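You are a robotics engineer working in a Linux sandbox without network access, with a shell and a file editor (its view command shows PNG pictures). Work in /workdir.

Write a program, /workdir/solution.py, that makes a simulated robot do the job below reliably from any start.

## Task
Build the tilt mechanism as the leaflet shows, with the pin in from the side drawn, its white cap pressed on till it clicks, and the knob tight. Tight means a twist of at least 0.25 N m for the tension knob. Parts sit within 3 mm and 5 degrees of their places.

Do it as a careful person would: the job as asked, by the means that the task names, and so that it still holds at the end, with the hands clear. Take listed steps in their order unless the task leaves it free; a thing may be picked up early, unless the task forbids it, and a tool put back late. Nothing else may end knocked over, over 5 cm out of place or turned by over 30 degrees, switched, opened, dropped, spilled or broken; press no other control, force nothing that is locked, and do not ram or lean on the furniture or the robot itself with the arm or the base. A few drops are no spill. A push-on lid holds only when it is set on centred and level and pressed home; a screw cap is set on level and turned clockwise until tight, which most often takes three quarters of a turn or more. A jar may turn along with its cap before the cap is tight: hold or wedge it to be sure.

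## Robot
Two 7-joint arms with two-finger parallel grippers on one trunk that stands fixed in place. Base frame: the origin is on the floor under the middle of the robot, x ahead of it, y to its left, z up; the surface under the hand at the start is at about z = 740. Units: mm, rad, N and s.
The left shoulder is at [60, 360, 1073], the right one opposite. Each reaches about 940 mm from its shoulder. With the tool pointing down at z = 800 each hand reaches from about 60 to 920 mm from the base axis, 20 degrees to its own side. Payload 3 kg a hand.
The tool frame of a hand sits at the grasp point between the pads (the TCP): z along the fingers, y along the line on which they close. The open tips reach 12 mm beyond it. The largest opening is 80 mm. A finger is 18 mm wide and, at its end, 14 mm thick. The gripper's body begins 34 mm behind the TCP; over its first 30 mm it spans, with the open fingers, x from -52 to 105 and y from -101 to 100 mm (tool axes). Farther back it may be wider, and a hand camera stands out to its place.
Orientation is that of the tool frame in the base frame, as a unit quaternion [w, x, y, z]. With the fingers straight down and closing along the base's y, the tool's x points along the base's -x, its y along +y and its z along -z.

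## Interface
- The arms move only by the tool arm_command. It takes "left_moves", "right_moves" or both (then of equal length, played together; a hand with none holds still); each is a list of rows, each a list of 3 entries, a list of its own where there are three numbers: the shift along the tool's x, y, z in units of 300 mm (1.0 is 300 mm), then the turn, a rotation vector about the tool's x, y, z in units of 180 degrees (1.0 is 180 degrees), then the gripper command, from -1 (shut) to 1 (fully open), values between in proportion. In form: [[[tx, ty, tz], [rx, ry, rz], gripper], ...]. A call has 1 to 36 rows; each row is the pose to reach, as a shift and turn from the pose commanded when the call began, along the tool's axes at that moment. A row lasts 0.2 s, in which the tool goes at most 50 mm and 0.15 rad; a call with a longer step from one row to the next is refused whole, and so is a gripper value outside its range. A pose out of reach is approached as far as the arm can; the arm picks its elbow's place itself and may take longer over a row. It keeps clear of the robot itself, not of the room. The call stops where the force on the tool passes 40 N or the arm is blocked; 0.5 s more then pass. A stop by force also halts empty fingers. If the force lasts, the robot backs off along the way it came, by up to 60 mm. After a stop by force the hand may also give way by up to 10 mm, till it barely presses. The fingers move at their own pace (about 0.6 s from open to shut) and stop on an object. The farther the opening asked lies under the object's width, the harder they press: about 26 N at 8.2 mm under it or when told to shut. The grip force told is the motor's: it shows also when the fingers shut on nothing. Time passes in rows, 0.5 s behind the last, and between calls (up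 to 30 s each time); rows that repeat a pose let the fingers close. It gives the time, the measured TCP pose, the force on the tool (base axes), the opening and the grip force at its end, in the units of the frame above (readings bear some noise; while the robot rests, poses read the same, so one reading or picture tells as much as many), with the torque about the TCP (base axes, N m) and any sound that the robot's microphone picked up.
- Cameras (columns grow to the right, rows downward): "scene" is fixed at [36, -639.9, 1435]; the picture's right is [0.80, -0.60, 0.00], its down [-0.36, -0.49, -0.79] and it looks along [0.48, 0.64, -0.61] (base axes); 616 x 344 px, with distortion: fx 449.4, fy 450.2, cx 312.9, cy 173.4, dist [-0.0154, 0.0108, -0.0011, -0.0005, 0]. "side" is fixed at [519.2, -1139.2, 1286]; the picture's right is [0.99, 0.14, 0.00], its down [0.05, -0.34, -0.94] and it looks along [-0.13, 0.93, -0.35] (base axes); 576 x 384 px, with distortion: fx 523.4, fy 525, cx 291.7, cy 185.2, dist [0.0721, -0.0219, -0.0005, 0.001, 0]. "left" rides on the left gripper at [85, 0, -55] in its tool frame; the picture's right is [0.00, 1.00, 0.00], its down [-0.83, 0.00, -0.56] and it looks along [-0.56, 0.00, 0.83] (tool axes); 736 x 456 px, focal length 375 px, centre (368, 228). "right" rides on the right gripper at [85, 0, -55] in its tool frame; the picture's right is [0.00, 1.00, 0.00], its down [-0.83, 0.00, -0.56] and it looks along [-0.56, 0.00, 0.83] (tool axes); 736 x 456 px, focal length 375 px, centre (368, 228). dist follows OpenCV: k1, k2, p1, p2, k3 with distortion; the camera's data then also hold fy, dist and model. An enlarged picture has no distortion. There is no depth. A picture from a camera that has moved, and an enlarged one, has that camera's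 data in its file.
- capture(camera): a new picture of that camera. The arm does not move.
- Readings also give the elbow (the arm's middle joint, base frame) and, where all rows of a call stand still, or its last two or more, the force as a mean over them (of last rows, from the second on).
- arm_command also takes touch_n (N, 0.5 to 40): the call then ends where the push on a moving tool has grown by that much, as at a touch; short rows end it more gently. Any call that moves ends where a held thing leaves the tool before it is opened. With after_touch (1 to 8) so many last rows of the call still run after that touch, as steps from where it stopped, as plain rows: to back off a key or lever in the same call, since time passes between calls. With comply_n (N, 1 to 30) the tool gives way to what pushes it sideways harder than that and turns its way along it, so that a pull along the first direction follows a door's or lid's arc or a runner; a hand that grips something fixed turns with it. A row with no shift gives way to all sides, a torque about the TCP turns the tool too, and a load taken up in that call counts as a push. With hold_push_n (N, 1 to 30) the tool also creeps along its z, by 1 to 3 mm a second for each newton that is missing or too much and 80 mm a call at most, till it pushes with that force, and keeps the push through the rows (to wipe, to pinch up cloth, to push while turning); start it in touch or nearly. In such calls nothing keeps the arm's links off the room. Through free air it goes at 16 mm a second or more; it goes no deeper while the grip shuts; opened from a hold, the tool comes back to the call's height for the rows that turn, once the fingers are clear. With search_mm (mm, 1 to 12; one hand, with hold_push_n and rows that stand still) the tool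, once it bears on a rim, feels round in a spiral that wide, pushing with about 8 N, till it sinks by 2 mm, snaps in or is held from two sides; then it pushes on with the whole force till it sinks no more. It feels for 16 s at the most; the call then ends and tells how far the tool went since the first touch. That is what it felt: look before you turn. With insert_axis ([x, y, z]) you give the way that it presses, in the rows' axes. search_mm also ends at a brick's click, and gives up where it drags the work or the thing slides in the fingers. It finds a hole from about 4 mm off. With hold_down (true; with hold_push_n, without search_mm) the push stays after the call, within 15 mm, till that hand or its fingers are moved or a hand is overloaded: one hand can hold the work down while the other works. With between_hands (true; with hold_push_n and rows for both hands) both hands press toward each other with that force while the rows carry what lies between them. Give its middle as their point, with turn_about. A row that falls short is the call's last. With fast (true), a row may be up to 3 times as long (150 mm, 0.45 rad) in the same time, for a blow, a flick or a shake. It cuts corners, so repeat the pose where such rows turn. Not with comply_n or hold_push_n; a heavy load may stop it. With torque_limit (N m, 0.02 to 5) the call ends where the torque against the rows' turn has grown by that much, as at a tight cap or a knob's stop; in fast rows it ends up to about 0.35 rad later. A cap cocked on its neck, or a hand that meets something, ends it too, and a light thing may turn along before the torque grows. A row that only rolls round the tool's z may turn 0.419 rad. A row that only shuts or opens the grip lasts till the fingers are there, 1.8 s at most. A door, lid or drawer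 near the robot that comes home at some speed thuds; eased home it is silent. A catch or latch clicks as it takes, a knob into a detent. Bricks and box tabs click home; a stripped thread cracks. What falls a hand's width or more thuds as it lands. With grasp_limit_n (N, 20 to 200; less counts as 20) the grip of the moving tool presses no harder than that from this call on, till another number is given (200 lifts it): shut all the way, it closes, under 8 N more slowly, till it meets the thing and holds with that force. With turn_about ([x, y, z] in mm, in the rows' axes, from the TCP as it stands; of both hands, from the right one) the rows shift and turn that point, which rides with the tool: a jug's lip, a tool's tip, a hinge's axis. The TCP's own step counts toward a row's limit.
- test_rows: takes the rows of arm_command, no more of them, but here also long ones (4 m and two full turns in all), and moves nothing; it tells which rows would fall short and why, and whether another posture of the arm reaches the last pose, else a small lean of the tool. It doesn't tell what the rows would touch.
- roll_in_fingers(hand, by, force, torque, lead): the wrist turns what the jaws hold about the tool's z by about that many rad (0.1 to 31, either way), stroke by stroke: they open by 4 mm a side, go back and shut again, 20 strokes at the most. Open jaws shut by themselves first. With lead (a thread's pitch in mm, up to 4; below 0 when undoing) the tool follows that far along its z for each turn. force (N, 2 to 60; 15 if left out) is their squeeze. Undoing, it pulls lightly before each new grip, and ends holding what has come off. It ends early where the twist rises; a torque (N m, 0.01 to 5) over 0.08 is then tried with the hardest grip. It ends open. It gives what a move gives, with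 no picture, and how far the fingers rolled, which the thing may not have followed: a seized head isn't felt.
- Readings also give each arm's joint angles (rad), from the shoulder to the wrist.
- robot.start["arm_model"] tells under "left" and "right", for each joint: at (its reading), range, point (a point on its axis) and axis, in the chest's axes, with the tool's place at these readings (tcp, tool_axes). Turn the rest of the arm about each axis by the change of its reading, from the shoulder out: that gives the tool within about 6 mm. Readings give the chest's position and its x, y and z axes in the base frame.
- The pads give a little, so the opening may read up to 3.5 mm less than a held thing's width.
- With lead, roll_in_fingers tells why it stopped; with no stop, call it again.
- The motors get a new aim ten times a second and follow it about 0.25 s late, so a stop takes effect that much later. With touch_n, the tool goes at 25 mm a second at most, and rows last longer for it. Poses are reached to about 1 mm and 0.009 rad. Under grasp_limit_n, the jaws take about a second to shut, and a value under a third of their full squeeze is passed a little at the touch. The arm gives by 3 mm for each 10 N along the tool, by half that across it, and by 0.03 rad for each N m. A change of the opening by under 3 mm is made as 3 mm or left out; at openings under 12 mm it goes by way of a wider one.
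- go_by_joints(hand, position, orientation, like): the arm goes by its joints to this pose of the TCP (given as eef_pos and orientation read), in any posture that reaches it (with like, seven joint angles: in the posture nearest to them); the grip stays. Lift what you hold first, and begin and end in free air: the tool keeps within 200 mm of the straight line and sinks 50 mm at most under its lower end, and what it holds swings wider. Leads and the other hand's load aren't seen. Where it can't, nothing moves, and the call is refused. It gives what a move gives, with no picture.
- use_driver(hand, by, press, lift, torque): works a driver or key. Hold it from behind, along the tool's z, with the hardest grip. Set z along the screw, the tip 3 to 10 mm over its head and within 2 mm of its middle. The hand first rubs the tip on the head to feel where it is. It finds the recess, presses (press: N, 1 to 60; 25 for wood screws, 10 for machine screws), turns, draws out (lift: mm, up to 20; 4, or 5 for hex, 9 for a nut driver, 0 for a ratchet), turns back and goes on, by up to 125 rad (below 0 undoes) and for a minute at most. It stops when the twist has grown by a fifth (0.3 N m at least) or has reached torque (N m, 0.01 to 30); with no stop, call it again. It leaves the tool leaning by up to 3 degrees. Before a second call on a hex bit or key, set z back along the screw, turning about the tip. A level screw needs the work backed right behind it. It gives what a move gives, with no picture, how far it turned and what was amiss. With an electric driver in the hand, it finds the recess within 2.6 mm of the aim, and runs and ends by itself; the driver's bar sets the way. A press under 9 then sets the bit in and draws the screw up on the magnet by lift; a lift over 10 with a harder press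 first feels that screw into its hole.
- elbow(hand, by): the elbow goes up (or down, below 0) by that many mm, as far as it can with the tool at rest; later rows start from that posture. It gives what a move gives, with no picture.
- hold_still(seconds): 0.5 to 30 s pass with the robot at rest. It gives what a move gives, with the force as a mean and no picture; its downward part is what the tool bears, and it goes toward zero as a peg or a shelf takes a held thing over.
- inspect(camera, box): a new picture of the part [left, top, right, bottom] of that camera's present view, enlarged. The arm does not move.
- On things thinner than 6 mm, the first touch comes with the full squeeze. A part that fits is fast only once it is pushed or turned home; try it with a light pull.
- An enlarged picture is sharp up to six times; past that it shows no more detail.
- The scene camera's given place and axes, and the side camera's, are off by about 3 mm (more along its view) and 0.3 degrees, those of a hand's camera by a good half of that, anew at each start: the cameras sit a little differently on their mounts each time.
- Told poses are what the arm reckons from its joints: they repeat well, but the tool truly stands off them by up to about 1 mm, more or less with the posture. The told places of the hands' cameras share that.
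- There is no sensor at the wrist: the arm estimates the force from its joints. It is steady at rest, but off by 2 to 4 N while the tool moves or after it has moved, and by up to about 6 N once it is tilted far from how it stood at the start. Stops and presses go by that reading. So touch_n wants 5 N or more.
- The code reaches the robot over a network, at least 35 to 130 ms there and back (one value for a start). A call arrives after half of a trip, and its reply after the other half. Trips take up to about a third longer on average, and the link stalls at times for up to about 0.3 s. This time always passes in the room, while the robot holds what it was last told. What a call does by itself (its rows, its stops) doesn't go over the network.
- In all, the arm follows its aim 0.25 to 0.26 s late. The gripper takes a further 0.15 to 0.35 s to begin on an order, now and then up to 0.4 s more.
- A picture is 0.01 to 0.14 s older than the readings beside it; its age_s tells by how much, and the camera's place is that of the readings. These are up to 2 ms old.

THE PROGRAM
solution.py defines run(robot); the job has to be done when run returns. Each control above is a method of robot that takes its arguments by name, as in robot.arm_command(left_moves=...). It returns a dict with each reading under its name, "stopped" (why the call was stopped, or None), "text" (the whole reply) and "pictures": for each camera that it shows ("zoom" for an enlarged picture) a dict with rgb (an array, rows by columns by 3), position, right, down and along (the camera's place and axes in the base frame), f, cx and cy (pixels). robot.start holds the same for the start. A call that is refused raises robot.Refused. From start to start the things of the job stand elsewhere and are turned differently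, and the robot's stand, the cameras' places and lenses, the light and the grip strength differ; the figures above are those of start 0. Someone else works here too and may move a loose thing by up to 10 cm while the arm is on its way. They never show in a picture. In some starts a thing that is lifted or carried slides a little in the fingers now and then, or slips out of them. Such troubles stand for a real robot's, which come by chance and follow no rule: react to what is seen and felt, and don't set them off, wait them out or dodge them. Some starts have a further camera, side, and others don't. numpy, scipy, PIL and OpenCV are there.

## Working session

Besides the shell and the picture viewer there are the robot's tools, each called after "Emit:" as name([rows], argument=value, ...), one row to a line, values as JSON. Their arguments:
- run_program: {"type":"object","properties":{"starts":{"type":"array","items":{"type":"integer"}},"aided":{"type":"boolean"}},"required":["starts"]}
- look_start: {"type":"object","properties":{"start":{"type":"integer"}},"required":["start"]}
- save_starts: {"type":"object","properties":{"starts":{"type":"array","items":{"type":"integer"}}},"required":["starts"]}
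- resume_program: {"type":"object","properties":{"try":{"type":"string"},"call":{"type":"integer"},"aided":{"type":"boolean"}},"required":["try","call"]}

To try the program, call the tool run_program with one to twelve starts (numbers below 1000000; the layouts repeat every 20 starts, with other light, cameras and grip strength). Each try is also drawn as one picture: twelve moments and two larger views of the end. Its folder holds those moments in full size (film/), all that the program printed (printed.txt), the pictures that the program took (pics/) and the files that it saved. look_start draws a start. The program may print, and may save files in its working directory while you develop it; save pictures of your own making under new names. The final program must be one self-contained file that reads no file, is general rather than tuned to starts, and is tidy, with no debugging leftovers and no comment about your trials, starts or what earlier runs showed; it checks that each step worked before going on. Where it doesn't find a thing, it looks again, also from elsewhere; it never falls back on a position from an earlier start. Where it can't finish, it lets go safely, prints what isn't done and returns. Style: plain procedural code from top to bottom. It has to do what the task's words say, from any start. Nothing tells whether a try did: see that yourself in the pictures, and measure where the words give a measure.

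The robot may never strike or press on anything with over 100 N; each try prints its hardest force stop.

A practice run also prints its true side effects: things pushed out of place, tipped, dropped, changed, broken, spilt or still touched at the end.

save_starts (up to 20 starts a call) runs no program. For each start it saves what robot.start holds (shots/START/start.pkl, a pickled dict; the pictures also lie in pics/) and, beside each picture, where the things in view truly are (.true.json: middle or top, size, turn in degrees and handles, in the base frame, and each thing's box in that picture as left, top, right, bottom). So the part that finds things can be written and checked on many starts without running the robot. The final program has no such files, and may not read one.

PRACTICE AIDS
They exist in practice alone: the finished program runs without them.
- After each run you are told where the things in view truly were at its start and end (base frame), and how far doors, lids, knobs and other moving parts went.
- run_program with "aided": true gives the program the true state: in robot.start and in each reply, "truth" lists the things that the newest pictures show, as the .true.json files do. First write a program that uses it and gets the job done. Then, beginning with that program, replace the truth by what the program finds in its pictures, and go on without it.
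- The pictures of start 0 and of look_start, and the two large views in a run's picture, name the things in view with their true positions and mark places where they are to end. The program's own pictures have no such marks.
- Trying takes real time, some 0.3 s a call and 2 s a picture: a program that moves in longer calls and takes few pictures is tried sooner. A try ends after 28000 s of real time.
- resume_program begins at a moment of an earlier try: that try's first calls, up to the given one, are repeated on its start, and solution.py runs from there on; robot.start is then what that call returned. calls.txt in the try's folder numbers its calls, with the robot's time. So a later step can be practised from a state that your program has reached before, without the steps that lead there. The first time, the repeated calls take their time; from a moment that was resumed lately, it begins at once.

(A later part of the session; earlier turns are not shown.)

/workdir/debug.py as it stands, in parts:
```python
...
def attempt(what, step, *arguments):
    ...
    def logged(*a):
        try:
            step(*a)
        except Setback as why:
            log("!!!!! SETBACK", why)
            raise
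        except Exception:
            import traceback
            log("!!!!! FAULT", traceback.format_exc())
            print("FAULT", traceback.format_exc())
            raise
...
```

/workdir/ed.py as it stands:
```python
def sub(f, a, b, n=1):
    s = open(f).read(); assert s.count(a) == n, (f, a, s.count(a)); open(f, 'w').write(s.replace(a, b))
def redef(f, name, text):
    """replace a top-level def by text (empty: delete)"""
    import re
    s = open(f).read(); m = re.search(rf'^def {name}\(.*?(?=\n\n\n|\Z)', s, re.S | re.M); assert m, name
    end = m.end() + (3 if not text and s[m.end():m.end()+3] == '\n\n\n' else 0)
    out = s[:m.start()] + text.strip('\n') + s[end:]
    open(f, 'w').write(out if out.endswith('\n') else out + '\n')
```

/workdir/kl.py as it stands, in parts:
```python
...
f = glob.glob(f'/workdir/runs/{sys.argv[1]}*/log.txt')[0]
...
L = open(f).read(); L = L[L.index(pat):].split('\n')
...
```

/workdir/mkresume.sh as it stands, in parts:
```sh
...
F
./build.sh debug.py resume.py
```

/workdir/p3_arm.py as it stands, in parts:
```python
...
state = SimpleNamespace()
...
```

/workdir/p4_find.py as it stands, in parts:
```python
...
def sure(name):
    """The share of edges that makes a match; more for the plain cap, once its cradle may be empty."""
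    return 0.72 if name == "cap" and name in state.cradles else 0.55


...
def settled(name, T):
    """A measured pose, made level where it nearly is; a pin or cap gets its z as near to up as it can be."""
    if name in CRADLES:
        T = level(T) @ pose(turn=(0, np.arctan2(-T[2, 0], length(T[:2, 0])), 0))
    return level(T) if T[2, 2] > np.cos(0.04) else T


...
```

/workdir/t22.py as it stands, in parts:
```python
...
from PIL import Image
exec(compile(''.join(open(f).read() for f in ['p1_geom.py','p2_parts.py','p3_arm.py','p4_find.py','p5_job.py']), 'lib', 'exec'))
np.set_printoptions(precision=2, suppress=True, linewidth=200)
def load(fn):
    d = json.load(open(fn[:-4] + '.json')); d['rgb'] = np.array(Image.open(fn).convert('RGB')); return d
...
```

Emit:
run_program(starts=[342,343,346,348,355,359], aided=true)

```text
start 342: the program ran to its end; ended at 561 s after 414 calls; force stops 0; side effects: none; picture: runs/035_start342/film.png
truly, at the start (base frame, mm): seat plate middle [726.0, 155.0, 791.0], turned 139.0 degrees; rubber stop middle [497.0, 99.0, 745.0], turned -119.0 degrees; rubber stop middle [481.0, 187.0, 745.0], turned 85.0 degrees; rocker housing middle [532.0, 461.0, 770.0], turned 89.0 degrees; pivot pin middle [644.0, 452.0, 770.0], turned 0.0 degrees; spring cup middle [588.0, -168.0, 745.0], turned 51.0 degrees; tilt spring middle [660.0, -127.0, 760.0], turned 156.0 degrees; spring cover middle [772.0, -203.0, 753.0], turned 126.0 degrees; pin cap middle [557.0, -40.0, 769.0], turned 180.0 degrees; tension knob middle [750.0, -59.0, 754.0], turned 34.0 degrees
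truly, at the end (base frame, mm): seat plate middle [630.0, 82.0, 791.0], turned -90.0 degrees; rubber stop middle [564.0, 82.0, 752.0], turned -164.0 degrees; rubber stop middle [709.0, 82.0, 752.0], turned 161.0 degrees; rocker housing middle [636.0, 82.0, 787.0], turned -90.0 degrees; pivot pin middle [645.0, 423.0, 773.0], turned -178.0 degrees; spring cup middle [588.0, -168.0, 745.0], turned 51.0 degrees; tilt spring middle [660.0, -127.0, 760.0], turned 156.0 degrees; spring cover middle [772.0, -203.0, 753.0], turned 126.0 degrees; pin cap middle [557.0, -40.0, 769.0], turned 180.0 degrees; tension knob middle [750.0, -59.0, 754.0], turned 34.0 degrees
ile "solution.py", line 1334, in fetch
    hand = holder(name) or pick_up(name, target, grips, hands)
                           ~~~~~~~^^^^^^^^^^^^^^^^^^^^^^^^^^^^
  File "solution.py", line 1251, in pick_up
    plan = hover_over(name, target, grips, hands)
  File "solution.py", line 1244, in hover_over
    state.places[name] += [settled(name, T)] * (share > sure(name))
                          ~~~~~~~~~~~~~~~~~~~^~~~~~~~~~~~~~~~~~~~~~
TypeError: can't multiply sequence by non-int of type 'numpy.bool'

the pin: can't multiply sequence by non-int of type 'numpy.bool'
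FAULT Traceback (most recent call last):
  File "solution.py", line 1740, in logged
    step(*a)
    ~~~~^^^^
  File "solution.py", line 1837, in guarded
    step(*a)
    ~~~~^^^^
  File "solution.py", line 1503, in insert_pin
    hand = fetch("pin", plate() @ seat, hands=["left"])
  File "solution.py", line 1803, in fetch
    hand = _fetch(name, target, grips, hands)
  File "solution.py", line 1334, in fetch
    hand = holder(name) or pick_up(name, target, grips, hands)
                           ~~~~~~~^^^^^^^^^^^^^^^^^^^^^^^^^^^^
  File "solution.py", line 1251, in pick_up
    plan = hover_over(name, target, grips, hands)
  File "solution.py", line 1244, in hover_over
    state.places[name] += [settled(name, T)] * (share > sure(name))
                          ~~~~~~~~~~~~~~~~~~~^~~~~~~~~~~~~~~~~~~~~~
TypeError: can't multiply sequence by non-int of type 'numpy.bool'

the pin: can't multiply sequence by non-int of type 'numpy.bool'
FAULT Traceback (most recent call last):
  File "solution.py", line 1740, in logged
    step(*a)
    ~~~~^^^^
  File "solution.py", line 1837, in guarded
    step(*a)
    ~~~~^^^^
  File "solution.py", line 1503, in insert_pin
    hand = fetch("pin", plate() @ seat, hands=["left"])
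  File "solution.py", line 1803, in fetch
    hand = _fetch(name, target, grips, hands)
  File "solution.py", line 1334, in fetch
    hand = holder(name) or pick_up(name, target, grips, hands)
                           ~~~~~~~^^^^^^^^^^^^^^^^^^^^^^^^^^^^
  File "solution.py", line 1251, in pick_up
    plan = hover_over(name, target, grips, hands)
  File "solution.py", line 1244, in hover_over
    state.places[name] += [settled(name, T)] * (share > sure(name))
                          ~~~~~~~~~~~~~~~~~~~^~~~~~~~~~~~~~~~~~~~~~
TypeError: can't multiply sequence by non-int of type 'numpy.bool'

the pin: can't multiply sequence by non-int of type 'numpy.bool'
Not done: the pin, the cap

start 343: the program ran to its end; ended at 673 s after 564 calls; force stops 0; side effects: none; picture: runs/035_start343/film.png
truly, at the start (base frame, mm): seat plate middle [585.0, 72.0, 791.0], turned -1.0 degrees; rubber stop middle [474.0, 87.0, 745.0], turned -68.0 degrees; rubber stop middle [499.0, 256.0, 745.0], turned 161.0 degrees; rocker housing middle [713.0, 360.0, 770.0], turned -150.0 degrees; pivot pin middle [594.0, 352.0, 770.0], turned 0.0 degrees; spring cup middle [594.0, -132.0, 745.0], turned -74.0 degrees; tilt spring middle [688.0, -101.0, 760.0], turned 147.0 degrees; spring cover middle [718.0, -166.0, 753.0], turned 88.0 degrees; pin cap middle [507.0, -140.0, 769.0], turned 180.0 degrees; tension knob middle [585.0, -239.0, 754.0], turned 11.0 degrees; leaflet middle [932.0, -4.0, 873.0], turned -85.0 degrees
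truly, at the end (base frame, mm): seat plate middle [630.0, 40.0, 791.0], turned -90.0 degrees; rubber stop middle [564.0, 40.0, 752.0], turned -67.0 degrees; rubber stop middle [709.0, 40.0, 752.0], turned -137.0 degrees; rocker housing middle [636.0, 39.0, 787.0], turned -90.0 degrees; pivot pin middle [600.0, 336.0, 768.0], turned 175.0 degrees; spring cup middle [594.0, -132.0, 745.0], turned -74.0 degrees; tilt spring middle [688.0, -101.0, 760.0], turned 147.0 degrees; spring cover middle [718.0, -166.0, 753.0], turned 88.0 degrees; pin cap middle [507.0, -140.0, 769.0], turned 180.0 degrees; tension knob middle [585.0, -239.0, 754.0], turned 11.0 degrees
, target, grips, hands)
  File "solution.py", line 1334, in fetch
    hand = holder(name) or pick_up(name, target, grips, hands)
                           ~~~~~~~^^^^^^^^^^^^^^^^^^^^^^^^^^^^
  File "solution.py", line 1251, in pick_up
    plan = hover_over(name, target, grips, hands)
  File "solution.py", line 1244, in hover_over
    state.places[name] += [settled(name, T)] * (share > sure(name))
                          ~~~~~~~~~~~~~~~~~~~^~~~~~~~~~~~~~~~~~~~~~
TypeError: can't multiply sequence by non-int of type 'numpy.bool'

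the pin: can't multiply sequence by non-int of type 'numpy.bool'
FAULT Traceback (most recent call last):
  File "solution.py", line 1740, in logged
    step(*a)
    ~~~~^^^^
  File "solution.py", line 1837, in guarded
    step(*a)
    ~~~~^^^^
  File "solution.py", line 1503, in insert_pin
    hand = fetch("pin", plate() @ seat, hands=["left"])
  File "solution.py", line 1803, in fetch
    hand = _fetch(name, target, grips, hands)
  File "solution.py", line 1334, in fetch
    hand = holder(name) or pick_up(name, target, grips, hands)
                           ~~~~~~~^^^^^^^^^^^^^^^^^^^^^^^^^^^^
  File "solution.py", line 1251, in pick_up
    plan = hover_over(name, target, grips, hands)
  File "solution.py", line 1244, in hover_over
    state.places[name] += [settled(name, T)] * (share > sure(name))
                          ~~~~~~~~~~~~~~~~~~~^~~~~~~~~~~~~~~~~~~~~~
TypeError: can't multiply sequence by non-int of type 'numpy.bool'

the pin: can't multiply sequence by non-int of type 'numpy.bool'
FAULT Traceback (most recent call last):
  File "solution.py", line 1740, in logged
    step(*a)
    ~~~~^^^^
  File "solution.py", line 1837, in guarded
    step(*a)
    ~~~~^^^^
  File "solution.py", line 1503, in insert_pin
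    hand = fetch("pin", plate() @ seat, hands=["left"])
  File "solution.py", line 1803, in fetch
    hand = _fetch(name, target, grips, hands)
  File "solution.py", line 1334, in fetch
    hand = holder(name) or pick_up(name, target, grips, hands)
                           ~~~~~~~^^^^^^^^^^^^^^^^^^^^^^^^^^^^
  File "solution.py", line 1251, in pick_up
    plan = hover_over(name, target, grips, hands)
  File "solution.py", line 1244, in hover_over
    state.places[name] += [settled(name, T)] * (share > sure(name))
                          ~~~~~~~~~~~~~~~~~~~^~~~~~~~~~~~~~~~~~~~~~
TypeError: can't multiply sequence by non-int of type 'numpy.bool'

the pin: can't multiply sequence by non-int of type 'numpy.bool'

start 346: the program ran to its end; ended at 608 s after 428 calls; force stops 0; side effects: none; picture: runs/035_start346/film.png
truly, at the start (base frame, mm): seat plate middle [421.0, -86.0, 791.0], turned -122.0 degrees; rubber stop middle [531.0, 292.0, 745.0], turned -7.0 degrees; rubber stop middle [372.0, 167.0, 745.0], turned -29.0 degrees; rocker housing middle [495.0, 132.0, 770.0], turned -105.0 degrees; pivot pin middle [444.0, 252.0, 770.0], turned 0.0 degrees; spring cup middle [509.0, -306.0, 745.0], turned -158.0 degrees; tilt spring middle [310.0, -278.0, 760.0], turned 174.0 degrees; spring cover middle [602.0, -218.0, 753.0], turned -93.0 degrees; pin cap middle [357.0, -240.0, 769.0], turned 180.0 degrees; tension knob middle [497.0, -385.0, 754.0], turned -140.0 degrees; leaflet middle [782.0, -44.0, 873.0], turned -102.0 degrees
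truly, at the end (base frame, mm): seat plate middle [489.0, -59.0, 791.0], turned -90.0 degrees; rubber stop middle [569.0, -59.0, 752.0], turned 40.0 degrees; rubber stop middle [423.0, -60.0, 752.0], turned 30.0 degrees; rocker housing middle [495.0, -59.0, 787.0], turned -90.0 degrees; pivot pin middle [650.0, 193.0, 747.0], turned 124.0 degrees; spring cup middle [509.0, -306.0, 745.0], turned -158.0 degrees; tilt spring middle [310.0, -278.0, 760.0], turned 174.0 degrees; spring cover middle [602.0, -218.0, 753.0], turned -93.0 degrees; pin cap middle [357.0, -240.0, 769.0], turned 180.0 degrees; tension knob middle [497.0, -385.0, 754.0], turned -140.0 degrees; leaflet middle [782.0, -44.0, 873.0], turned -102.0 degrees; folding rule middle [845.0, 360.0, 757.0], turned -80.0 degrees
INJECT pin*4*0.4 cap*4*0.4 stop=7

start 348: the program ran to its end; ended at 610 s after 510 calls; force stops 0; side effects: none; picture: runs/035_start348/film.png
truly, at the start (base frame, mm): seat plate middle [615.0, -64.0, 791.0], turned -91.0 degrees; rubber stop middle [656.0, 132.0, 745.0], turned 69.0 degrees; rubber stop middle [502.0, 380.0, 745.0], turned 138.0 degrees; rocker housing middle [665.0, 266.0, 770.0], turned -9.0 degrees; pivot pin middle [594.0, 302.0, 770.0], turned 0.0 degrees; spring cup middle [448.0, -138.0, 745.0], turned -108.0 degrees; tilt spring middle [590.0, -326.0, 760.0], turned 7.0 degrees; spring cover middle [877.0, -308.0, 753.0], turned -106.0 degrees; pin cap middle [507.0, -190.0, 769.0], turned 180.0 degrees; tension knob middle [645.0, -205.0, 754.0], turned -85.0 degrees
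truly, at the end (base frame, mm): seat plate middle [642.0, -11.0, 791.0], turned -90.0 degrees; rubber stop middle [721.0, -12.0, 752.0], turned 179.0 degrees; rubber stop middle [576.0, -10.0, 752.0], turned 104.0 degrees; rocker housing middle [648.0, -11.0, 787.0], turned -90.0 degrees; pivot pin middle [596.0, 274.0, 772.0], turned 6.0 degrees; spring cup middle [448.0, -138.0, 745.0], turned -108.0 degrees; tilt spring middle [590.0, -326.0, 760.0], turned 7.0 degrees; spring cover middle [877.0, -308.0, 753.0], turned -106.0 degrees; pin cap middle [507.0, -190.0, 769.0], turned 180.0 degrees; tension knob middle [645.0, -205.0, 754.0], turned -85.0 degrees
, target, grips, hands)
  File "solution.py", line 1334, in fetch
    hand = holder(name) or pick_up(name, target, grips, hands)
                           ~~~~~~~^^^^^^^^^^^^^^^^^^^^^^^^^^^^
  File "solution.py", line 1251, in pick_up
    plan = hover_over(name, target, grips, hands)
  File "solution.py", line 1244, in hover_over
    state.places[name] += [settled(name, T)] * (share > sure(name))
                          ~~~~~~~~~~~~~~~~~~~^~~~~~~~~~~~~~~~~~~~~~
TypeError: can't multiply sequence by non-int of type 'numpy.bool'

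the pin: can't multiply sequence by non-int of type 'numpy.bool'
FAULT Traceback (most recent call last):
  File "solution.py", line 1740, in logged
    step(*a)
    ~~~~^^^^
  File "solution.py", line 1837, in guarded
    step(*a)
    ~~~~^^^^
  File "solution.py", line 1503, in insert_pin
    hand = fetch("pin", plate() @ seat, hands=["left"])
  File "solution.py", line 1803, in fetch
    hand = _fetch(name, target, grips, hands)
  File "solution.py", line 1334, in fetch
    hand = holder(name) or pick_up(name, target, grips, hands)
                           ~~~~~~~^^^^^^^^^^^^^^^^^^^^^^^^^^^^
  File "solution.py", line 1251, in pick_up
    plan = hover_over(name, target, grips, hands)
  File "solution.py", line 1244, in hover_over
    state.places[name] += [settled(name, T)] * (share > sure(name))
                          ~~~~~~~~~~~~~~~~~~~^~~~~~~~~~~~~~~~~~~~~~
TypeError: can't multiply sequence by non-int of type 'numpy.bool'

the pin: can't multiply sequence by non-int of type 'numpy.bool'
FAULT Traceback (most recent call last):
  File "solution.py", line 1740, in logged
    step(*a)
    ~~~~^^^^
  File "solution.py", line 1837, in guarded
    step(*a)
    ~~~~^^^^
  File "solution.py", line 1503, in insert_pin
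    hand = fetch("pin", plate() @ seat, hands=["left"])
  File "solution.py", line 1803, in fetch
    hand = _fetch(name, target, grips, hands)
  File "solution.py", line 1334, in fetch
    hand = holder(name) or pick_up(name, target, grips, hands)
                           ~~~~~~~^^^^^^^^^^^^^^^^^^^^^^^^^^^^
  File "solution.py", line 1251, in pick_up
    plan = hover_over(name, target, grips, hands)
  File "solution.py", line 1244, in hover_over
    state.places[name] += [settled(name, T)] * (share > sure(name))
                          ~~~~~~~~~~~~~~~~~~~^~~~~~~~~~~~~~~~~~~~~~
TypeError: can't multiply sequence by non-int of type 'numpy.bool'

the pin: can't multiply sequence by non-int of type 'numpy.bool'

start 355: the program ran to its end; ended at 770 s after 586 calls; force stops 0; side effects: none; picture: runs/035_start355/film.png
truly, at the start (base frame, mm): seat plate middle [609.0, -99.0, 790.0], turned -88.0 degrees; rubber stop middle [481.0, 330.0, 745.0], turned 54.0 degrees; rubber stop middle [711.0, 337.0, 745.0], turned -24.0 degrees; rocker housing middle [433.0, 207.0, 770.0], turned -24.0 degrees; pivot pin middle [544.0, 352.0, 770.0], turned 0.0 degrees; spring cup middle [428.0, -301.0, 745.0], turned 161.0 degrees; tilt spring middle [396.0, -156.0, 760.0], turned -42.0 degrees; spring cover middle [680.0, -250.0, 753.0], turned 26.0 degrees; pin cap middle [457.0, -140.0, 769.0], turned 180.0 degrees; tension knob middle [506.0, -296.0, 754.0], turned 176.0 degrees; masking tape middle [925.0, -390.0, 752.0], turned -90.0 degrees
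truly, at the end (base frame, mm): seat plate middle [574.0, 69.0, 791.0], turned -89.0 degrees; rubber stop middle [697.0, 40.0, 748.0], turned 165.0 degrees; rubber stop middle [508.0, 68.0, 752.0], turned -54.0 degrees; rocker housing middle [580.0, 69.0, 787.0], turned -89.0 degrees; pivot pin middle [544.0, 323.0, 772.0], turned -156.0 degrees; spring cup middle [428.0, -301.0, 745.0], turned 161.0 degrees; tilt spring middle [396.0, -156.0, 760.0], turned -42.0 degrees; spring cover middle [680.0, -250.0, 753.0], turned 26.0 degrees; pin cap middle [457.0, -140.0, 769.0], turned 180.0 degrees; tension knob middle [506.0, -296.0, 754.0], turned 176.0 degrees
ile "solution.py", line 1334, in fetch
    hand = holder(name) or pick_up(name, target, grips, hands)
                           ~~~~~~~^^^^^^^^^^^^^^^^^^^^^^^^^^^^
  File "solution.py", line 1251, in pick_up
    plan = hover_over(name, target, grips, hands)
  File "solution.py", line 1244, in hover_over
    state.places[name] += [settled(name, T)] * (share > sure(name))
                          ~~~~~~~~~~~~~~~~~~~^~~~~~~~~~~~~~~~~~~~~~
TypeError: can't multiply sequence by non-int of type 'numpy.bool'

the pin: can't multiply sequence by non-int of type 'numpy.bool'
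FAULT Traceback (most recent call last):
  File "solution.py", line 1740, in logged
    step(*a)
    ~~~~^^^^
  File "solution.py", line 1837, in guarded
    step(*a)
    ~~~~^^^^
  File "solution.py", line 1503, in insert_pin
    hand = fetch("pin", plate() @ seat, hands=["left"])
  File "solution.py", line 1803, in fetch
    hand = _fetch(name, target, grips, hands)
  File "solution.py", line 1334, in fetch
    hand = holder(name) or pick_up(name, target, grips, hands)
                           ~~~~~~~^^^^^^^^^^^^^^^^^^^^^^^^^^^^
  File "solution.py", line 1251, in pick_up
    plan = hover_over(name, target, grips, hands)
  File "solution.py", line 1244, in hover_over
    state.places[name] += [settled(name, T)] * (share > sure(name))
                          ~~~~~~~~~~~~~~~~~~~^~~~~~~~~~~~~~~~~~~~~~
TypeError: can't multiply sequence by non-int of type 'numpy.bool'

the pin: can't multiply sequence by non-int of type 'numpy.bool'
FAULT Traceback (most recent call last):
  File "solution.py", line 1740, in logged
    step(*a)
    ~~~~^^^^
  File "solution.py", line 1837, in guarded
    step(*a)
    ~~~~^^^^
  File "solution.py", line 1503, in insert_pin
    hand = fetch("pin", plate() @ seat, hands=["left"])
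  File "solution.py", line 1803, in fetch
    hand = _fetch(name, target, grips, hands)
  File "solution.py", line 1334, in fetch
    hand = holder(name) or pick_up(name, target, grips, hands)
                           ~~~~~~~^^^^^^^^^^^^^^^^^^^^^^^^^^^^
  File "solution.py", line 1251, in pick_up
    plan = hover_over(name, target, grips, hands)
  File "solution.py", line 1244, in hover_over
    state.places[name] += [settled(name, T)] * (share > sure(name))
                          ~~~~~~~~~~~~~~~~~~~^~~~~~~~~~~~~~~~~~~~~~
TypeError: can't multiply sequence by non-int of type 'numpy.bool'

the pin: can't multiply sequence by non-int of type 'numpy.bool'
Not done: the pin, the cap

start 359: the program ran to its end; ended at 815 s after 611 calls; force stops 0; side effects: none; picture: runs/035_start359/film.png
truly, at the start (base frame, mm): seat plate middle [655.0, 209.0, 791.0], turned -136.0 degrees; rubber stop middle [746.0, 505.0, 745.0], turned -25.0 degrees; rubber stop middle [704.0, 394.0, 745.0], turned 30.0 degrees; rocker housing middle [473.0, 226.0, 770.0], turned 174.0 degrees; pivot pin middle [594.0, 452.0, 770.0], turned 0.0 degrees; spring cup middle [524.0, -157.0, 745.0], turned 123.0 degrees; tilt spring middle [591.0, -65.0, 760.0], turned -50.0 degrees; spring cover middle [754.0, -216.0, 753.0], turned 17.0 degrees; pin cap middle [507.0, -40.0, 769.0], turned 180.0 degrees; tension knob middle [656.0, -66.0, 754.0], turned 3.0 degrees
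truly, at the end (base frame, mm): seat plate middle [613.0, 79.0, 791.0], turned -90.0 degrees; rubber stop middle [692.0, 79.0, 752.0], turned 47.0 degrees; rubber stop middle [546.0, 79.0, 752.0], turned 31.0 degrees; rocker housing middle [619.0, 78.0, 787.0], turned -90.0 degrees; pivot pin middle [613.0, 80.0, 770.0], turned 0.0 degrees; spring cup middle [524.0, -157.0, 745.0], turned 123.0 degrees; tilt spring middle [591.0, -65.0, 760.0], turned -50.0 degrees; spring cover middle [754.0, -216.0, 753.0], turned 17.0 degrees; pin cap middle [613.0, 39.0, 770.0], turned -180.0 degrees; tension knob middle [656.0, -66.0, 754.0], turned 3.0 degrees
INJECT pin*4*0.4 cap*4*0.4 stop=7
the first rubber stop: the stop has slipped out of the fingers
The tilt mechanism is built.
```

```bash
cd /workdir && python - <<'EOF'
from ed import *
sub('p5_job.py', '''            state.places[name] += [settled(name, T)] * (share > sure(name))
        notice''', '''            if share > sure(name):
                state.places[name].append(settled(name, T))
        notice''')
sub('p5_job.py', '''        state.places[name] += [settled(name, T)] * (share > sure(name))
''', '''        if share > sure(name):
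            state.places[name].append(settled(name, T))
''')
sub('debug.py', 'print("FAULT", traceback.format_exc())', 'print("FAULT", traceback.format_exc()[-300:])\n            raise SystemExit')
EOF
python sr.py 035; grep -v "^ *File\|^ *[~^]\|^    " runs/035_start355/printed.txt | head -8; python kl.py 035_start355 "===== the first rubber" 0 70
```

```text
035_start342 Not done: the pin, the cap
    pin 0.33 @44: l6(z20 u1.0). 39 s
    pin 0.08 @51: lR10(z20 u1.0). l2(z9 u1.0). 71 s
    pin 0.05 @60: lR10(z25 u1.0) [FAULT Traceback (most recent] lR10(z25 u1.0) [FAULT Traceback (most recent] lR10(z26 u1.0) [FAULT Traceback (most recent] lR10(z25 u1.0) [FAULT Traceback (most recent] lR10(z26 u1.0) [FAULT Traceback (most recent] lR10(z25 u1.0) [FAULT Traceback (most recent] lR10(z26 u1.0) [FAULT Traceback (most recent] lR10(z26 u1.0) [FAULT Traceback (most recent] lR10(z25 u1.0) [FAULT Traceback (most recent] lR10(z25 u1.0) [FAULT Traceback (most recent] lR10(z26 u1.0) [FAULT Traceback (most recent] lR10(z25 u1.0) [FAULT Traceback (most recent] UNRESOLVED
035_start343 the pin: can't multiply sequence by non-int of type 'numpy.b
    pin 0.23 @44: l4(z9 u1.0). 47 s
    pin 0.25 @51: l4(z9 u1.0). 38 s
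    pin 0.02 @58: lR10(z13 u0.9) [FAULT Traceback (most recent] lR10(z14 u0.9) [FAULT Traceback (most recent] lR10(z14 u0.9) [FAULT Traceback (most recent] lR10(z14 u0.9) [FAULT Traceback (most recent] lR10(z14 u0.9) [FAULT Traceback (most recent] lR10(z14 u0.9) [FAULT Traceback (most recent] lR11(z11 u0.9) [FAULT Traceback (most recent] lR10(z13 u0.9) [FAULT Traceback (most recent] UNRESOLVED
035_start346 INJECT pin*4*0.4 cap*4*0.4 stop=7
    pin 0.17 @52: rR58(z16 u1.0) l69(z12 u1.0). rR72(z9 u1.0) UNRESOLVED
035_start348 the pin: can't multiply sequence by non-int of type 'numpy.b
    -- @26 fingers missed stop
    pin 0.03 @51: lR9(z24 u1.0) [FAULT Traceback (most recent] lR20(z20 u1.0). [FAULT Traceback (most recent] lR20(z20 u1.0). [FAULT Traceback (most recent] lR9(z24 u1.0) [FAULT Traceback (most recent] lR20(z20 u1.0). [FAULT Traceback (most recent] lR9(z24 u1.0) [FAULT Traceback (most recent] lR20(z19 u1.0). [FAULT Traceback (most recent] lR9(z24 u1.0) [FAULT Traceback (most recent] lR9(z24 u1.0) [FAULT Traceback (most recent] lR9(z24 u1.0) [FAULT Traceback (most recent] lR9(z24 u1.0) [FAULT Traceback (most recent] UNRESOLVED
035_start355 Not done: the pin, the cap
    -- @23 stop has slipped out of fing
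    -- @25 plate is not where it was
    pin 0.08 @46: rR10(z9 u1.0) [neither hand can take pin] rR10(z9 u1.0) lR10(z9 u1.0). l4(z9 u1.0). 234 s
    pin 0.39 @133: l3(z9 u1.0). 41 s
    pin 0.04 @140: lR10(z24 u1.0) [FAULT Traceback (most recent] lR10(z24 u1.0) [FAULT Traceback (most recent] lR10(z24 u1.0) [FAULT Traceback (most recent] lR10(z24 u1.0) [FAULT Traceback (most recent] lR10(z24 u1.0) [FAULT Traceback (most recent] lR10(z24 u1.0) [FAULT Traceback (most recent] lR10(z24 u1.0) [FAULT Traceback (most recent] lR10(z24 u1.0) [FAULT Traceback (most recent] lR10(z24 u1.0) [FAULT Traceback (most recent] lR10(z24 u1.0) [FAULT Traceback (most recent] lR10(z24 u1.0) [FAULT Traceback (most recent] lR10(z24 u1.0) [FAULT Traceback (most recent] UNRESOLVED
035_start359 The tilt mechanism is built.
    -- @21 stop has slipped out of fing
    pin 0.06 @50: lR11(z35 u1.0). l2(z9 u1.0). 81 s
    pin 0.1 @65: lR11(z27 u1.0) l5(z28 u1.0). 38 s
    pin 0.27 @74: lR10(z20 u1.0). l2(z9 u1.0). 64 s
    pin 0.36 @83: l5(z9 u1.0). 37 s
    cap 0.13 @100: rR18(z10 u1.0). r3(z9 u1.0). 87 s
    cap 0.07 @112: rR16(z10 u1.0). r3(z9 u1.0). 79 s
    cap 0.12 @122: r8(z10 u1.0) rR14(z9 u1.0). r3(z9 u1.0). 72 s
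    cap 0.35 @135: rR20(z10 u1.0). r3(z9 u1.0). 69 s
INJECT pin*4*0.4 cap*4*0.4 stop=7
the first rubber stop: the stop has slipped out of the fingers
the first rubber stop: the plate is not where it was
the pin: neither hand can take the pin
FAULT Traceback (most recent call last):
TypeError: can't multiply sequence by non-int of type 'numpy.bool'

the pin: can't multiply sequence by non-int of type 'numpy.bool'
===== the first rubber stop after call 54
 plan stop left ready cost 4.87 [479.74 329.44 739.66] up [0. 0. 1.] gap 15.9 w 24 [-0.01 -0. 5. ] tilt 0.18 last None
 [55 t=51] r 1 [587.8 40.7 866.1] yaw -0 F [-0.3 -0.2 0.6] Mz 0.32 o 71.9 g 0.0 
 [56 t=54] r 13 [540.2 -338.7 1051.5] yaw 0 F [-0.7 0.1 -1.7] Mz -0.18 o 71.9 g 0.1 
 [57 t=56] l 9 [480.4 329.4 866.3] yaw 30 F [-0.7 1.5 0.1] Mz 0.13 o 80.0 g 0.2 
 see 022 l stop 0.92 at [480.16 329.49 739.53] yaw 0.0 
 plan stop left ready cost 3.04 [480.16 329.49 739.53] up [0. 0. 1.] gap 16.1 w 24 [-0.01 -0. 5. ] tilt 0.18 last None
 [60 t=59] l 2 [480.1 329.3 865.9] yaw 30 F [-0.8 1.7 0.3] Mz 0.21 o 37.7 g 0.0 G200 
 [61 t=63] l 5 [480.6 329.4 782.3] yaw 30 F [0.6 0.9 0.6] Mz 0.12 o 37.7 g 0.0 T12 
 see 023 l stop 0.95 at [480.15 329.54 739.84] yaw 0.0 
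 [63 t=65] l 3 [480.4 329.5 755.5] yaw 30 F [-0.7 0.7 1.1] Mz -0.04 o 37.7 g 0.1 T8 
 [64 t=66] l 2 [480.4 329.5 755.4] yaw 30 F [-0.6 0.7 0.9] Mz -0.03 o 27.8 g 0.0 G200 
 [65 t=67] l 2 [480.3 329.5 755.5] yaw 30 F [-0.6 0.8 0.9] Mz -0.03 o 21.5 g 18.5 G20 
 [66 t=68] l 1 [480.5 329.5 774.7] yaw 30 F [1.7 -0.6 -1.4] Mz -0.09 o 21.5 g 18.4 
 [67 t=69] l 1 [480.5 329.7 790.1] yaw 30 F [-0.4 0.1 -1.3] Mz -0.01 o 21.5 g 18.4 
 [68 t=72] l 14 [643.8 76.9 869.3] yaw 4 F [0. 0. -1.] Mz -0.15 o 21.2 g 18.0 
 [69 t=73] l 2 [667.3 40.4 868.3] yaw -0 F [-2.2 0.9 -1.7] Mz -0.03 o 21.2 g 17.9 
 [70 t=75] l 4 [666.9 40.2 790.3] yaw -0 F [-1.2 0.9 0.3] Mz 0.03 o 15.1 g 0.0 stopped in row 4 (left hand): the held thing left the tool; the commanded pose is now the measured one
!!!!! SETBACK the stop has slipped out of the fingers
 [71 t=76] l 2 [667.1 40.4 790.4] yaw -0 F [-1.5 0.9 -0.1] Mz -0.02 o 18.6 g 0.1 G200 
 [72 t=77] l 2 [666.6 40. 866. ] yaw -0 F [-0.1 0.9 -0.8] Mz 0.06 o 18.6 g 0.0 
 [73 t=79] l 2 [666.6 39.6 866. ] yaw -0 F [0.2 0.9 -1. ] Mz 0.03 o 79.5 g 0.0 G200 
 [74 t=80] r 2 [540.1 -338.8 1051.6] yaw 0 F [-0.5 0. 0.1] Mz -0.09 o 76.0 g 0.1 G200 
 [75 t=81] r 2 [540.1 -338.8 1051.6] yaw 0 F [-0.6 0.1 0.2] Mz -0.08 o 80.0 g 0.1 G200 
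 see 024 l plate 0.16 at [587.47 40.48 745.9 ] yaw 0.2 
 see 025 l plate 0.18 at [590.32 46.65 745.73] yaw 0.4 
!!!!! SETBACK the plate is not where it was
 [78 t=82] l 2 [666.6 39.6 866. ] yaw -0 F [0.1 1. -0.9] Mz 0.02 o 79.5 g 0.1 G200 
 [79 t=83] l 2 [666.6 39.6 866. ] yaw -0 F [0.2 1. -1. ] Mz 0.02 o 79.5 g 0.2 G200 
 [80 t=84] r 2 [540.1 -338.8 1051.6] yaw 0 F [-0.6 0. 0.2] Mz -0.08 o 80.0 g 0.0 G200 
 [81 t=85] r 2 [540.1 -338.8 1051.6] yaw 0 F [-0.6 0. 0.1] Mz -0.08 o 80.0 g 0.0 G200 
 [82 t=87] l 5 [666.9 39.5 1060.3] yaw -0 F [-0.5 2.3 -1.3] Mz 0.02 o 79.5 g 0.0 
 [82 t=87] r 5 [540.1 -337.8 1060.7] yaw 0 F [0.6 -1.1 -0.7] Mz 0.03 o 80.0 g 0.0 
 [83 t=89] l 5 [620.9 189.4 1060.7] yaw -0 F [0.7 1.1 0.9] Mz 0.1 o 79.5 g 0.1 
 [83 t=89] r 5 [619.1 -189.1 1060.6] yaw 0 F [0.2 -0.4 -0.8] Mz -0.03 o 80.0 g 0.1 
 see 026 l plate 0.91 0.91/1077 0.71/1067 at [573.45 68.21 743.18] yaw 0.7 
 see 027 l stop 0.93 at [695.57 39.64 742.64] yaw 0.0 [121.75 -30.12 -0.53 -0.06 -0.02 -0.73]
===== the second rubber stop after call 87
 plan stop left ready cost 3.56 [710.26 336.17 739.3 ] up [0. 0. 1.] gap 20.0 w 24 [-0.01 -0. 5. ] tilt -0.00 last None
 [88 t=93] r 5 [539.9 -339.7 1049.8] yaw 0 F [-0.2 1.9 -0.8] Mz 0.11 o 80.0 g 0.0 
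 [89 t=95] l 10 [710.6 335.5 866.7] yaw -45 F [-1. 0.4 -0.5] Mz 0.04 o 79.5 g 0.1 
 see 028 l stop 0.92 at [710.46 336.5 739.77] yaw -0.0 
 plan stop left ready cost 1.81 [710.46 336.5 739.77] up [0. 0. 1.] gap 20.0 w 24 [-0.01 -0. 5. ] tilt -0.00 last None
 [92 t=98] l 2 [710. 336.3 866.3] yaw -45 F [-0.6 0.9 0.2] Mz 0.01 o 38.0 g 0.1 G200 
 [93 t=102] l 5 [711.1 336.3 783. ] yaw -45 F [-0.5 1.7 2.2] Mz -0.02 o 38.0 g 0.0 T12 
 see 029 l stop 0.98 at [710.3 336.62 739.76] yaw 0.0 
 [95 t=104] l 3 [710.3 337. 754.8] yaw -45 F [-1.1 0. 1. ] Mz 0.2 o 38.0 g 0.1 T8 
 [96 t=105] l 2 [710.3 337. 754.7] yaw -45 F [-1. 0.1 0.9] Mz 0.18 o 27.8 g 0.1 G200 
 [97 t=107] l 2 [710.3 336.9 754.8] yaw -45 F [-1.2 0.1 1. ] Mz 0.17 o 21.5 g 17.4 G20 
 [98 t=108] l 1 [709.8 337.3 774.1] yaw -45 F [-1. 0.6 -0.4] Mz 0.04 o 21.5 g 17.3 
 [99 t=111] l 14 [533.8 101.5 814.2] yaw -71 F [0.3 1.9 1. ] Mz -0.12 o 21.5 g 16.9 
 [100 t=112] l 2 [507.7 67.7 813.3] yaw -74 F [0.3 2.9 -1.7] Mz 0.08 o 21.5 g 17.4 
 see 030 l plate 0.92 at [573.35 69.15 742.83] yaw 0.7 
 see 031 l stop 0.94 at [507.32 66.94 798.66] yaw -29.1 [-66.06 -1.35 55.83 -0.05 0.4 -29.87]
 [103 t=113] l 1 [507.9 68.8 813.2] yaw -74 F [0.3 1.7 -1.9] Mz 0.13 o 21.5 g 17.7 T12 
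 [104 t=115] l 2 [508.1 68.7 782.6] yaw -74 F [0.8 1. 0. ] Mz 0.14 o 21.5 g 17.0 T12 
 see 032 l plate 0.83 at [573.3 69.16 743.08] yaw 0.7 
 see 033 l stop 0.92 at [507.37 68.21 768.21] yaw -29.1 [-65.94 -0.12 25.13 0.02 -0.31 -29.84]
 [107 t=116] l 1 [507.9 68.8 773.8] yaw -74 F [0.5 2.1 0.2] Mz 0.04 o 21.5 g 17.1 T12 
 [108 t=118] l 2 [507.5 68.6 761. ] yaw -74 F [-0.7 0.9 2.5] Mz 0.06 o 22.9 g 18.4 T8 stopped in row 2 (left hand): TOUCH
 [109 t=119] l 2 [507.5 68.6 760.9] yaw -74 F [-0.7 0.9 2.4] Mz 0.06 o 34.8 g 0.1 G200 
 [110 t=120] l 3 [507.1 68.2 816.9] yaw -74 F [-0.9 -0.9 -1.5] Mz -0.12 o 34.8 g 0.1 
 see 034 l plate 0.92 at [573.44 68.86 742.95] yaw 0.7 
 see 035 l stop 0.95 at [507.13 68.11 747.07] yaw -29.1 [-66.31 0.1 4.12 0.07 0.12 -29.84]
===== the housing after call 112
 plan housing left ready cost 1.91 [429.02 201.32 739.3 ] up [0. 0. 1.] gap 20.0 w 37 [-45 0 47] tilt -0.00 last None
 [113 t=122] l 2 [507.8 68.2 866.5] yaw -74 F [-2.3 0.3 -1.4] Mz -0.09 o 80.0 g 0.0 
 [114 t=124] l 7 [411.2 160.4 866.5] yaw -24 F [0.4 0.1 -0.8] Mz 0.08 o 80.0 g 0.0 
 see 036 l housing 0.93 0.93/587 0.55/563 at [429.66 201.82 739.65] yaw 66.0 
 plan housing left ready cost 0.48 [429.66 201.82 739.65] up [0. 0. 1.] gap 20.0 w 37 [-45 0 47] tilt -0.00 last None
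```

```bash
cd /workdir && python kl.py 035_start346 "##### INJECT" 0 75 | cut -c1-170; python - <<'EOF'
import pickle, numpy as np, glob
st = sorted(glob.glob('/workdir/runs/035_start346/state_*.pkl'), key=lambda s: int(s.split('_')[-1][:-4]))[-1]
s = pickle.load(open(st,'rb')); L = s['leaflet']; f = L[L[:,2]<741]; print(f[:, :2].round().tolist()); print(s['places']['mat'][0][:3,3])
EOF
```

```text
##### INJECT ['pin', 'mid', 0.17]
 [154 t=177] l 3 [456.5 232.6 799.8] yaw -90 F [-1.4 0.7 0.4] Mz 0.0 o 25.1 g 0.1 
 [155 t=178] l 2 [456.8 233.1 800.5] yaw -90 F [-1.1 2.1 -0.1] Mz -0.04 o 29.0 g 0.0 G200 
 [156 t=179] l 2 [457.1 233. 866.6] yaw -90 F [-0.6 -0.1 -2.7] Mz -0.19 o 29.0 g 0.0 
 [157 t=181] l 2 [457. 233.1 866.4] yaw -90 F [-1.6 0.6 -2.1] Mz -0.17 o 80.0 g 0.1 G200 
 [158 t=182] r 2 [540.2 -438.8 1049.3] yaw 0 F [-0.6 1.5 0.1] Mz 0.18 o 75.9 g 0.0 G200 
 [159 t=184] r 2 [540.2 -438.8 1049.3] yaw 0 F [-0.5 1.5 0. ] Mz 0.17 o 80.0 g 0.0 G200 
===== the pin after call 159
 [160 t=185] l 5 [457.5 233.7 1060.3] yaw -90 F [-2.4 0.4 -1.5] Mz -0.06 o 80.0 g 0.2 
 [160 t=185] r 5 [540. -438.4 1059.4] yaw 0 F [-0.7 -0.3 0.4] Mz 0.09 o 80.0 g 0.0 
 [161 t=189] l 14 [619.8 189.6 1060.1] yaw 0 F [-2.5 1.8 -0.4] Mz -0.1 o 80.0 g 0.1 
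 [161 t=189] r 14 [619.7 -190.3 1059.3] yaw -0 F [-0.8 -0.9 0.1] Mz 0.09 o 80.0 g 0.0 
 see 052 l pin 0.18 0.18/284 0.14/298 at [440.54 224.27 771.59] yaw 90.0 
 see 053 l pin 0.80 0.70/213 0.69/223 0.67/209 at [647.22 -205.85 749.09] yaw 75.7 
 see 054 l pin 0.78 0.70/195 0.68/184 0.63/207 at [645.92 -211.47 749.14] yaw 75.8 
 see 055 r knob 0.22 0.22/378 0.19/339 0.17/374 at [503.37 -371.8 738.76] yaw 39.3 
 see 056 r pin 0.27 0.27/314 0.27/284 0.24/302 at [571.79 -100.8 793.3 ] yaw -95.2 [81.24 -41.62 49.96 0.95 -0.62 -95.48]
 see 057 r pin 0.33 0.33/323 0.33/320 0.33/309 up [0.24 0. 0.97] at [820.64 -267.48 784.11] yaw 164.4 
 see 058 r pin 0.56 0.56/282 0.53/314 0.44/281 up [-0.83 0.11 0.54] at [681.85 -230.48 852.63] yaw 167.1 
 see 059 r pin 0.56 0.56/320 0.56/318 0.56/316 up [-0.8 0.12 0.59] at [684.47 -231.43 845.57] yaw 167.0 
 [172 t=208] l 1 [619.8 189.9 1059.8] yaw -0 F [-2.8 1.4 -0.5] Mz -0.11 o 80.0 g 0.1 
 [172 t=208] r 1 [619.7 -190.2 1060.2] yaw -0 F [-0.3 -0.2 0.4] Mz 0.12 o 80.0 g 0.2 
 [173 t=210] l 5 [450.8 189.8 1060.3] yaw -0 F [-1.1 -0.1 -0.2] Mz 0.17 o 80.0 g 0.0 
 [173 t=210] r 5 [450.7 -190.3 1059.9] yaw -0 F [-0.5 0. 2.4] Mz 0.1 o 80.0 g 0.0 
 see 060 l pin 0.20 0.20/316 0.20/284 at [444.07 284.96 771.33] yaw -90.9 
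 see 061 l pin 0.65 0.64/313 0.59/287 0.57/298 at [660.9 -139.18 748.99] yaw -98.8 
 see 062 l pin 0.67 0.59/308 0.59/261 0.58/314 at [666.73 -112.74 749.09] yaw -99.0 
 see 063 l pin 0.67 0.57/283 0.57/283 0.57/282 at [666.8 -112.87 748.99] yaw -99.0 
 [180 t=218] l 1 [451. 189.7 1060.4] yaw -0 F [-0.7 0.9 -0.6] Mz 0.18 o 80.0 g 0.0 
 [180 t=218] r 1 [450.5 -189.9 1060. ] yaw -0 F [-1.1 -0.1 1. ] Mz 0.17 o 80.0 g 0.1 
 [181 t=220] l 7 [689.7 230.4 1060.2] yaw 0 F [-1.5 2. -3.6] Mz -0.01 o 80.0 g 0.1 
 [181 t=220] r 7 [690.2 -230. 1060.5] yaw 0 F [-1.1 -0.3 -1.2] Mz 0.08 o 80.0 g 0.0 
 see 064 r knob 0.23 0.23/371 0.19/382 0.17/372 at [821.34 -481.58 740.54] yaw 3.9 
 see 065 r cover 0.14 0.14/303 0.11/212 up [-0. 0. -1.] at [823.61 -486.01 769.54] yaw -0.0 
 see 066 r pin 0.45 0.41/283 0.40/306 0.39/308 at [631.99 -159.26 748.98] yaw 4.7 
 see 067 r pin 0.38 0.43/284 0.42/284 0.40/279 at [617.03 -160.19 752.16] yaw 4.6 
 see 068 r pin 0.47 0.47/313 0.46/285 0.42/308 up [-0.77 0.02 0.64] at [679.76 -231.94 837.51] yaw 168.5 
 see 069 r pin 0.55 0.55/320 0.55/319 0.55/314 up [0.82 -0.02 0.58] at [653.06 -226.64 806.03] yaw -11.8 
 [190 t=231] l 1 [689.4 230.6 1059.4] yaw 0 F [-1.3 1.5 -1.8] Mz -0.03 o 80.0 g 0.1 
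 [190 t=231] r 1 [689.8 -229.6 1059.8] yaw 0 F [1. -2. -0.4] Mz 0.12 o 80.0 g 0.1 
 [191 t=233] l 5 [539.5 320.3 1060.6] yaw 0 F [0.9 2.3 0.6] Mz 0.3 o 80.0 g 0.0 
 [191 t=233] r 5 [539.8 -319.7 1060.6] yaw 0 F [-0.1 -0.5 0.3] Mz -0.03 o 80.0 g 0.0 
 see 070 l pin 0.15 0.15/273 0.14/310 at [444.23 285.09 769.18] yaw -89.8 
 see 071 l pin 0.37 0.50/82 0.37/276 0.34/315 at [521.72 -5.8 762.6 ] yaw -175.6 [31.55 53.58 19.27 7.61 1.45 -175.59]
 see 072 l pin 0.56 0.78/48 0.62/128 0.58/91 at [526.22 -1.19 767.91] yaw -175.9 [36.07 58.17 24.58 6.7 1.44 -175.93]
 see 073 r pin 0.32 0.35/237 0.28/209 0.28/208 at [799.37 -508.83 748.94] yaw 73.0 
 see 074 r pin 0.58 0.58/197 0.48/285 0.46/311 up [0.52 -0. 0.86] at [620.85 -227. 754.57] yaw 0.2 
 see 075 r pin 0.59 0.59/319 0.59/286 0.58/290 up [0.78 0.05 0.63] at [649.27 -226.26 767.27] yaw -6.7 
 [200 t=248] l 1 [539.8 320. 1060.6] yaw 0 F [0.9 2.2 0.6] Mz 0.3 o 80.0 g 0.1 
 [200 t=248] r 1 [540. -319.6 1060.6] yaw 0 F [0.1 -0.4 0.4] Mz -0.02 o 80.0 g 0.0 
 [201 t=249] l 5 [380.5 289.6 1060.1] yaw 0 F [-0.1 1.7 -1.9] Mz 0.05 o 80.0 g 0.0 
 [201 t=249] r 5 [380.4 -290.2 1060.1] yaw -0 F [-1.2 -1.5 0.8] Mz 0.05 o 80.0 g 0.0 
 see 076 l pin 0.22 0.22/279 0.19/292 at [447.04 282.04 770.15] yaw -92.6 
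 see 077 l pin 0.63 0.63/205 0.56/217 0.54/255 at [524.19 -15.05 755.85] yaw -173.7 [33.98 44.31 12.52 11.48 0.95 -173.6 ]
 see 078 l pin 0.58 0.82/139 0.67/189 0.62/213 at [431.73 -15.07 756.1 ] yaw -6.0 [-58.47 44.66 12.77 0.34 7.54 -6.21]
 see 079 l pin 0.62 0.52/309 0.52/306 0.51/307 at [432.54 -15.04 756.15] yaw -3.3 [-57.66 44.69 12.82 0.14 4.15 -3.53]
 plan pin right RELAY cost 57.78 [432.54 -15.04 756.15] up [-0.07 0. 1. ] gap -4.1 w 8 [50 0 0] tilt -0.40 last -0.32759635616004124
 [208 t=259] l 5 [539.4 321.5 1049.6] yaw -0 F [-3.6 0.2 -0.1] Mz -0.07 o 80.0 g 0.0 
 [209 t=262] r 14 [434. -137.8 866.5] yaw 99 F [-1.1 -1.8 -0.3] Mz 0.05 o 80.0 g 0.0 
 [210 t=265] r 11 [478. -17.6 865.7] yaw 177 F [-1.4 -1.9 0. ] Mz -0.06 o 80.0 g 0.0 
 see 080 r pin 0.37 0.27/315 0.27/315 0.20/270 at [431.89 -14.92 756.25] yaw 0.4 [-58.32 44.82 12.92 -0.02 7.55 0.22]
 see 081 r pin 0.28 0.38/137 0.32/273 0.32/114 up [-0.22 -0.01 0.98] at [368.85 -210.7 760.2 ] yaw -71.7 
 see 082 r pin 0.38 0.38/238 0.36/89 0.33/186 up [-0.4 0.01 0.91] at [470.69 -97.7 783.8 ] yaw -163.9 [-19.84 -38.12 40.47 34.02 4.1 -160.93]
 see 083 r pin 0.37 0.37/243 0.36/230 0.36/228 up [-0.4 0.01 0.92] at [473.15 -95.39 785.97] yaw -163.3 [-17.37 -35.82 42.64 33.44 3.86 -160.52]
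 see 084 r pin 0.47 0.39/285 0.38/284 0.37/287 at [278.21 -91.46 749. ] yaw 99.3 
 see 085 r pin 0.38 0.38/289 0.37/289 0.36/299 at [278.45 -80.65 757.84] yaw 100.1 
 [218 t=280] l 5 [539.2 321.3 1059.9] yaw -0 F [-1.8 -0.3 -1.3] Mz 0.07 o 80.0 g 0.1 
 [218 t=280] r 5 [477.8 -17.5 1060.3] yaw 176 F [0.1 0.4 1.7] Mz 0.05 o 80.0 g 0.0 
 [219 t=283] l 14 [619.7 190.3 1059.5] yaw 0 F [0.3 0.8 0.1] Mz -0.06 o 80.0 g 0.0 
 [219 t=283] r 14 [558. -113.9 1059.9] yaw 78 F [-0.6 -0.1 1.5] Mz 0.15 o 80.0 g 0.0 
 [220 t=286] l 11 [620.4 190.1 1059.7] yaw 0 F [1.2 1.7 -0.6] Mz 0.01 o 80.0 g 0.0 
 [220 t=286] r 11 [619.8 -189.5 1059.6] yaw 0 F [-0.2 -0.4 1.7] Mz 0.03 o 80.0 g 0.0 
 see 086 l pin 0.18 0.18/285 0.15/301 at [439.5 225.14 768.73] yaw 90.0 
 see 087 l pin 0.85 0.75/207 0.74/208 0.70/209 at [647.27 -205.74 749.11] yaw 75.8 
 see 088 l pin 0.78 0.68/200 0.68/184 0.67/207 at [646.34 -209.44 749.13] yaw 75.8 
[[1104.0, -317.0], [1056.0, -305.0], [1023.0, -293.0], [1017.0, -281.0], [909.0, -269.0], [846.0, -257.0], [771.0, -245.0], [687.0, -233.0], [675.0, -221.0], [672.0, -209.0], [675.0, -197.0], [681.0, -185.0], [693.0, -173.0], [705.0, -161.0], [735.0, -149.0], [711.0, -137.0], [693.0, -125.0], [681.0, -113.0], [675.0, -101.0], [678.0, -89.0], [678.0, -77.0], [681.0, -65.0], [684.0, -53.0], [687.0, -41.0], [834.0, -29.0], [840.0, -17.0], [858.0, -5.0], [714.0, 7.0], [705.0, 19.0], [702.0, 31.0], [702.0, 43.0], [705.0, 55.0], [708.0, 67.0], [708.0, 79.0], [711.0, 91.0], [717.0, 103.0], [726.0, 115.0], [732.0, 127.0], [732.0, 139.0], [729.0, 151.0], [732.0, 163.0], [738.0, 175.0], [1116.0, 199.0], [1095.0, 211.0], [1044.0, 223.0], [1029.0, 235.0], [1023.0, 247.0], [993.0, 259.0], [972.0, 271.0], [966.0, 283.0], [966.0, 295.0], [966.0, 307.0], [969.0, 319.0], [969.0, 331.0], [969.0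, 343.0], [972.0, 355.0], [972.0, 367.0], [972.0, 379.0], [978.0, 391.0], [987.0, 403.0], [1011.0, 415.0], [1044.0, 427.0], [1074.0, 439.0], [1101.0, 451.0], [1116.0, 463.0], [1125.0, 475.0], [1125.0, 487.0], [1131.0, 499.0], [1140.0, 511.0], [609.0, 592.0], [603.0, 604.0], [606.0, 616.0], [627.0, 628.0], [687.0, 640.0]]
[489. -59. 740.]
```

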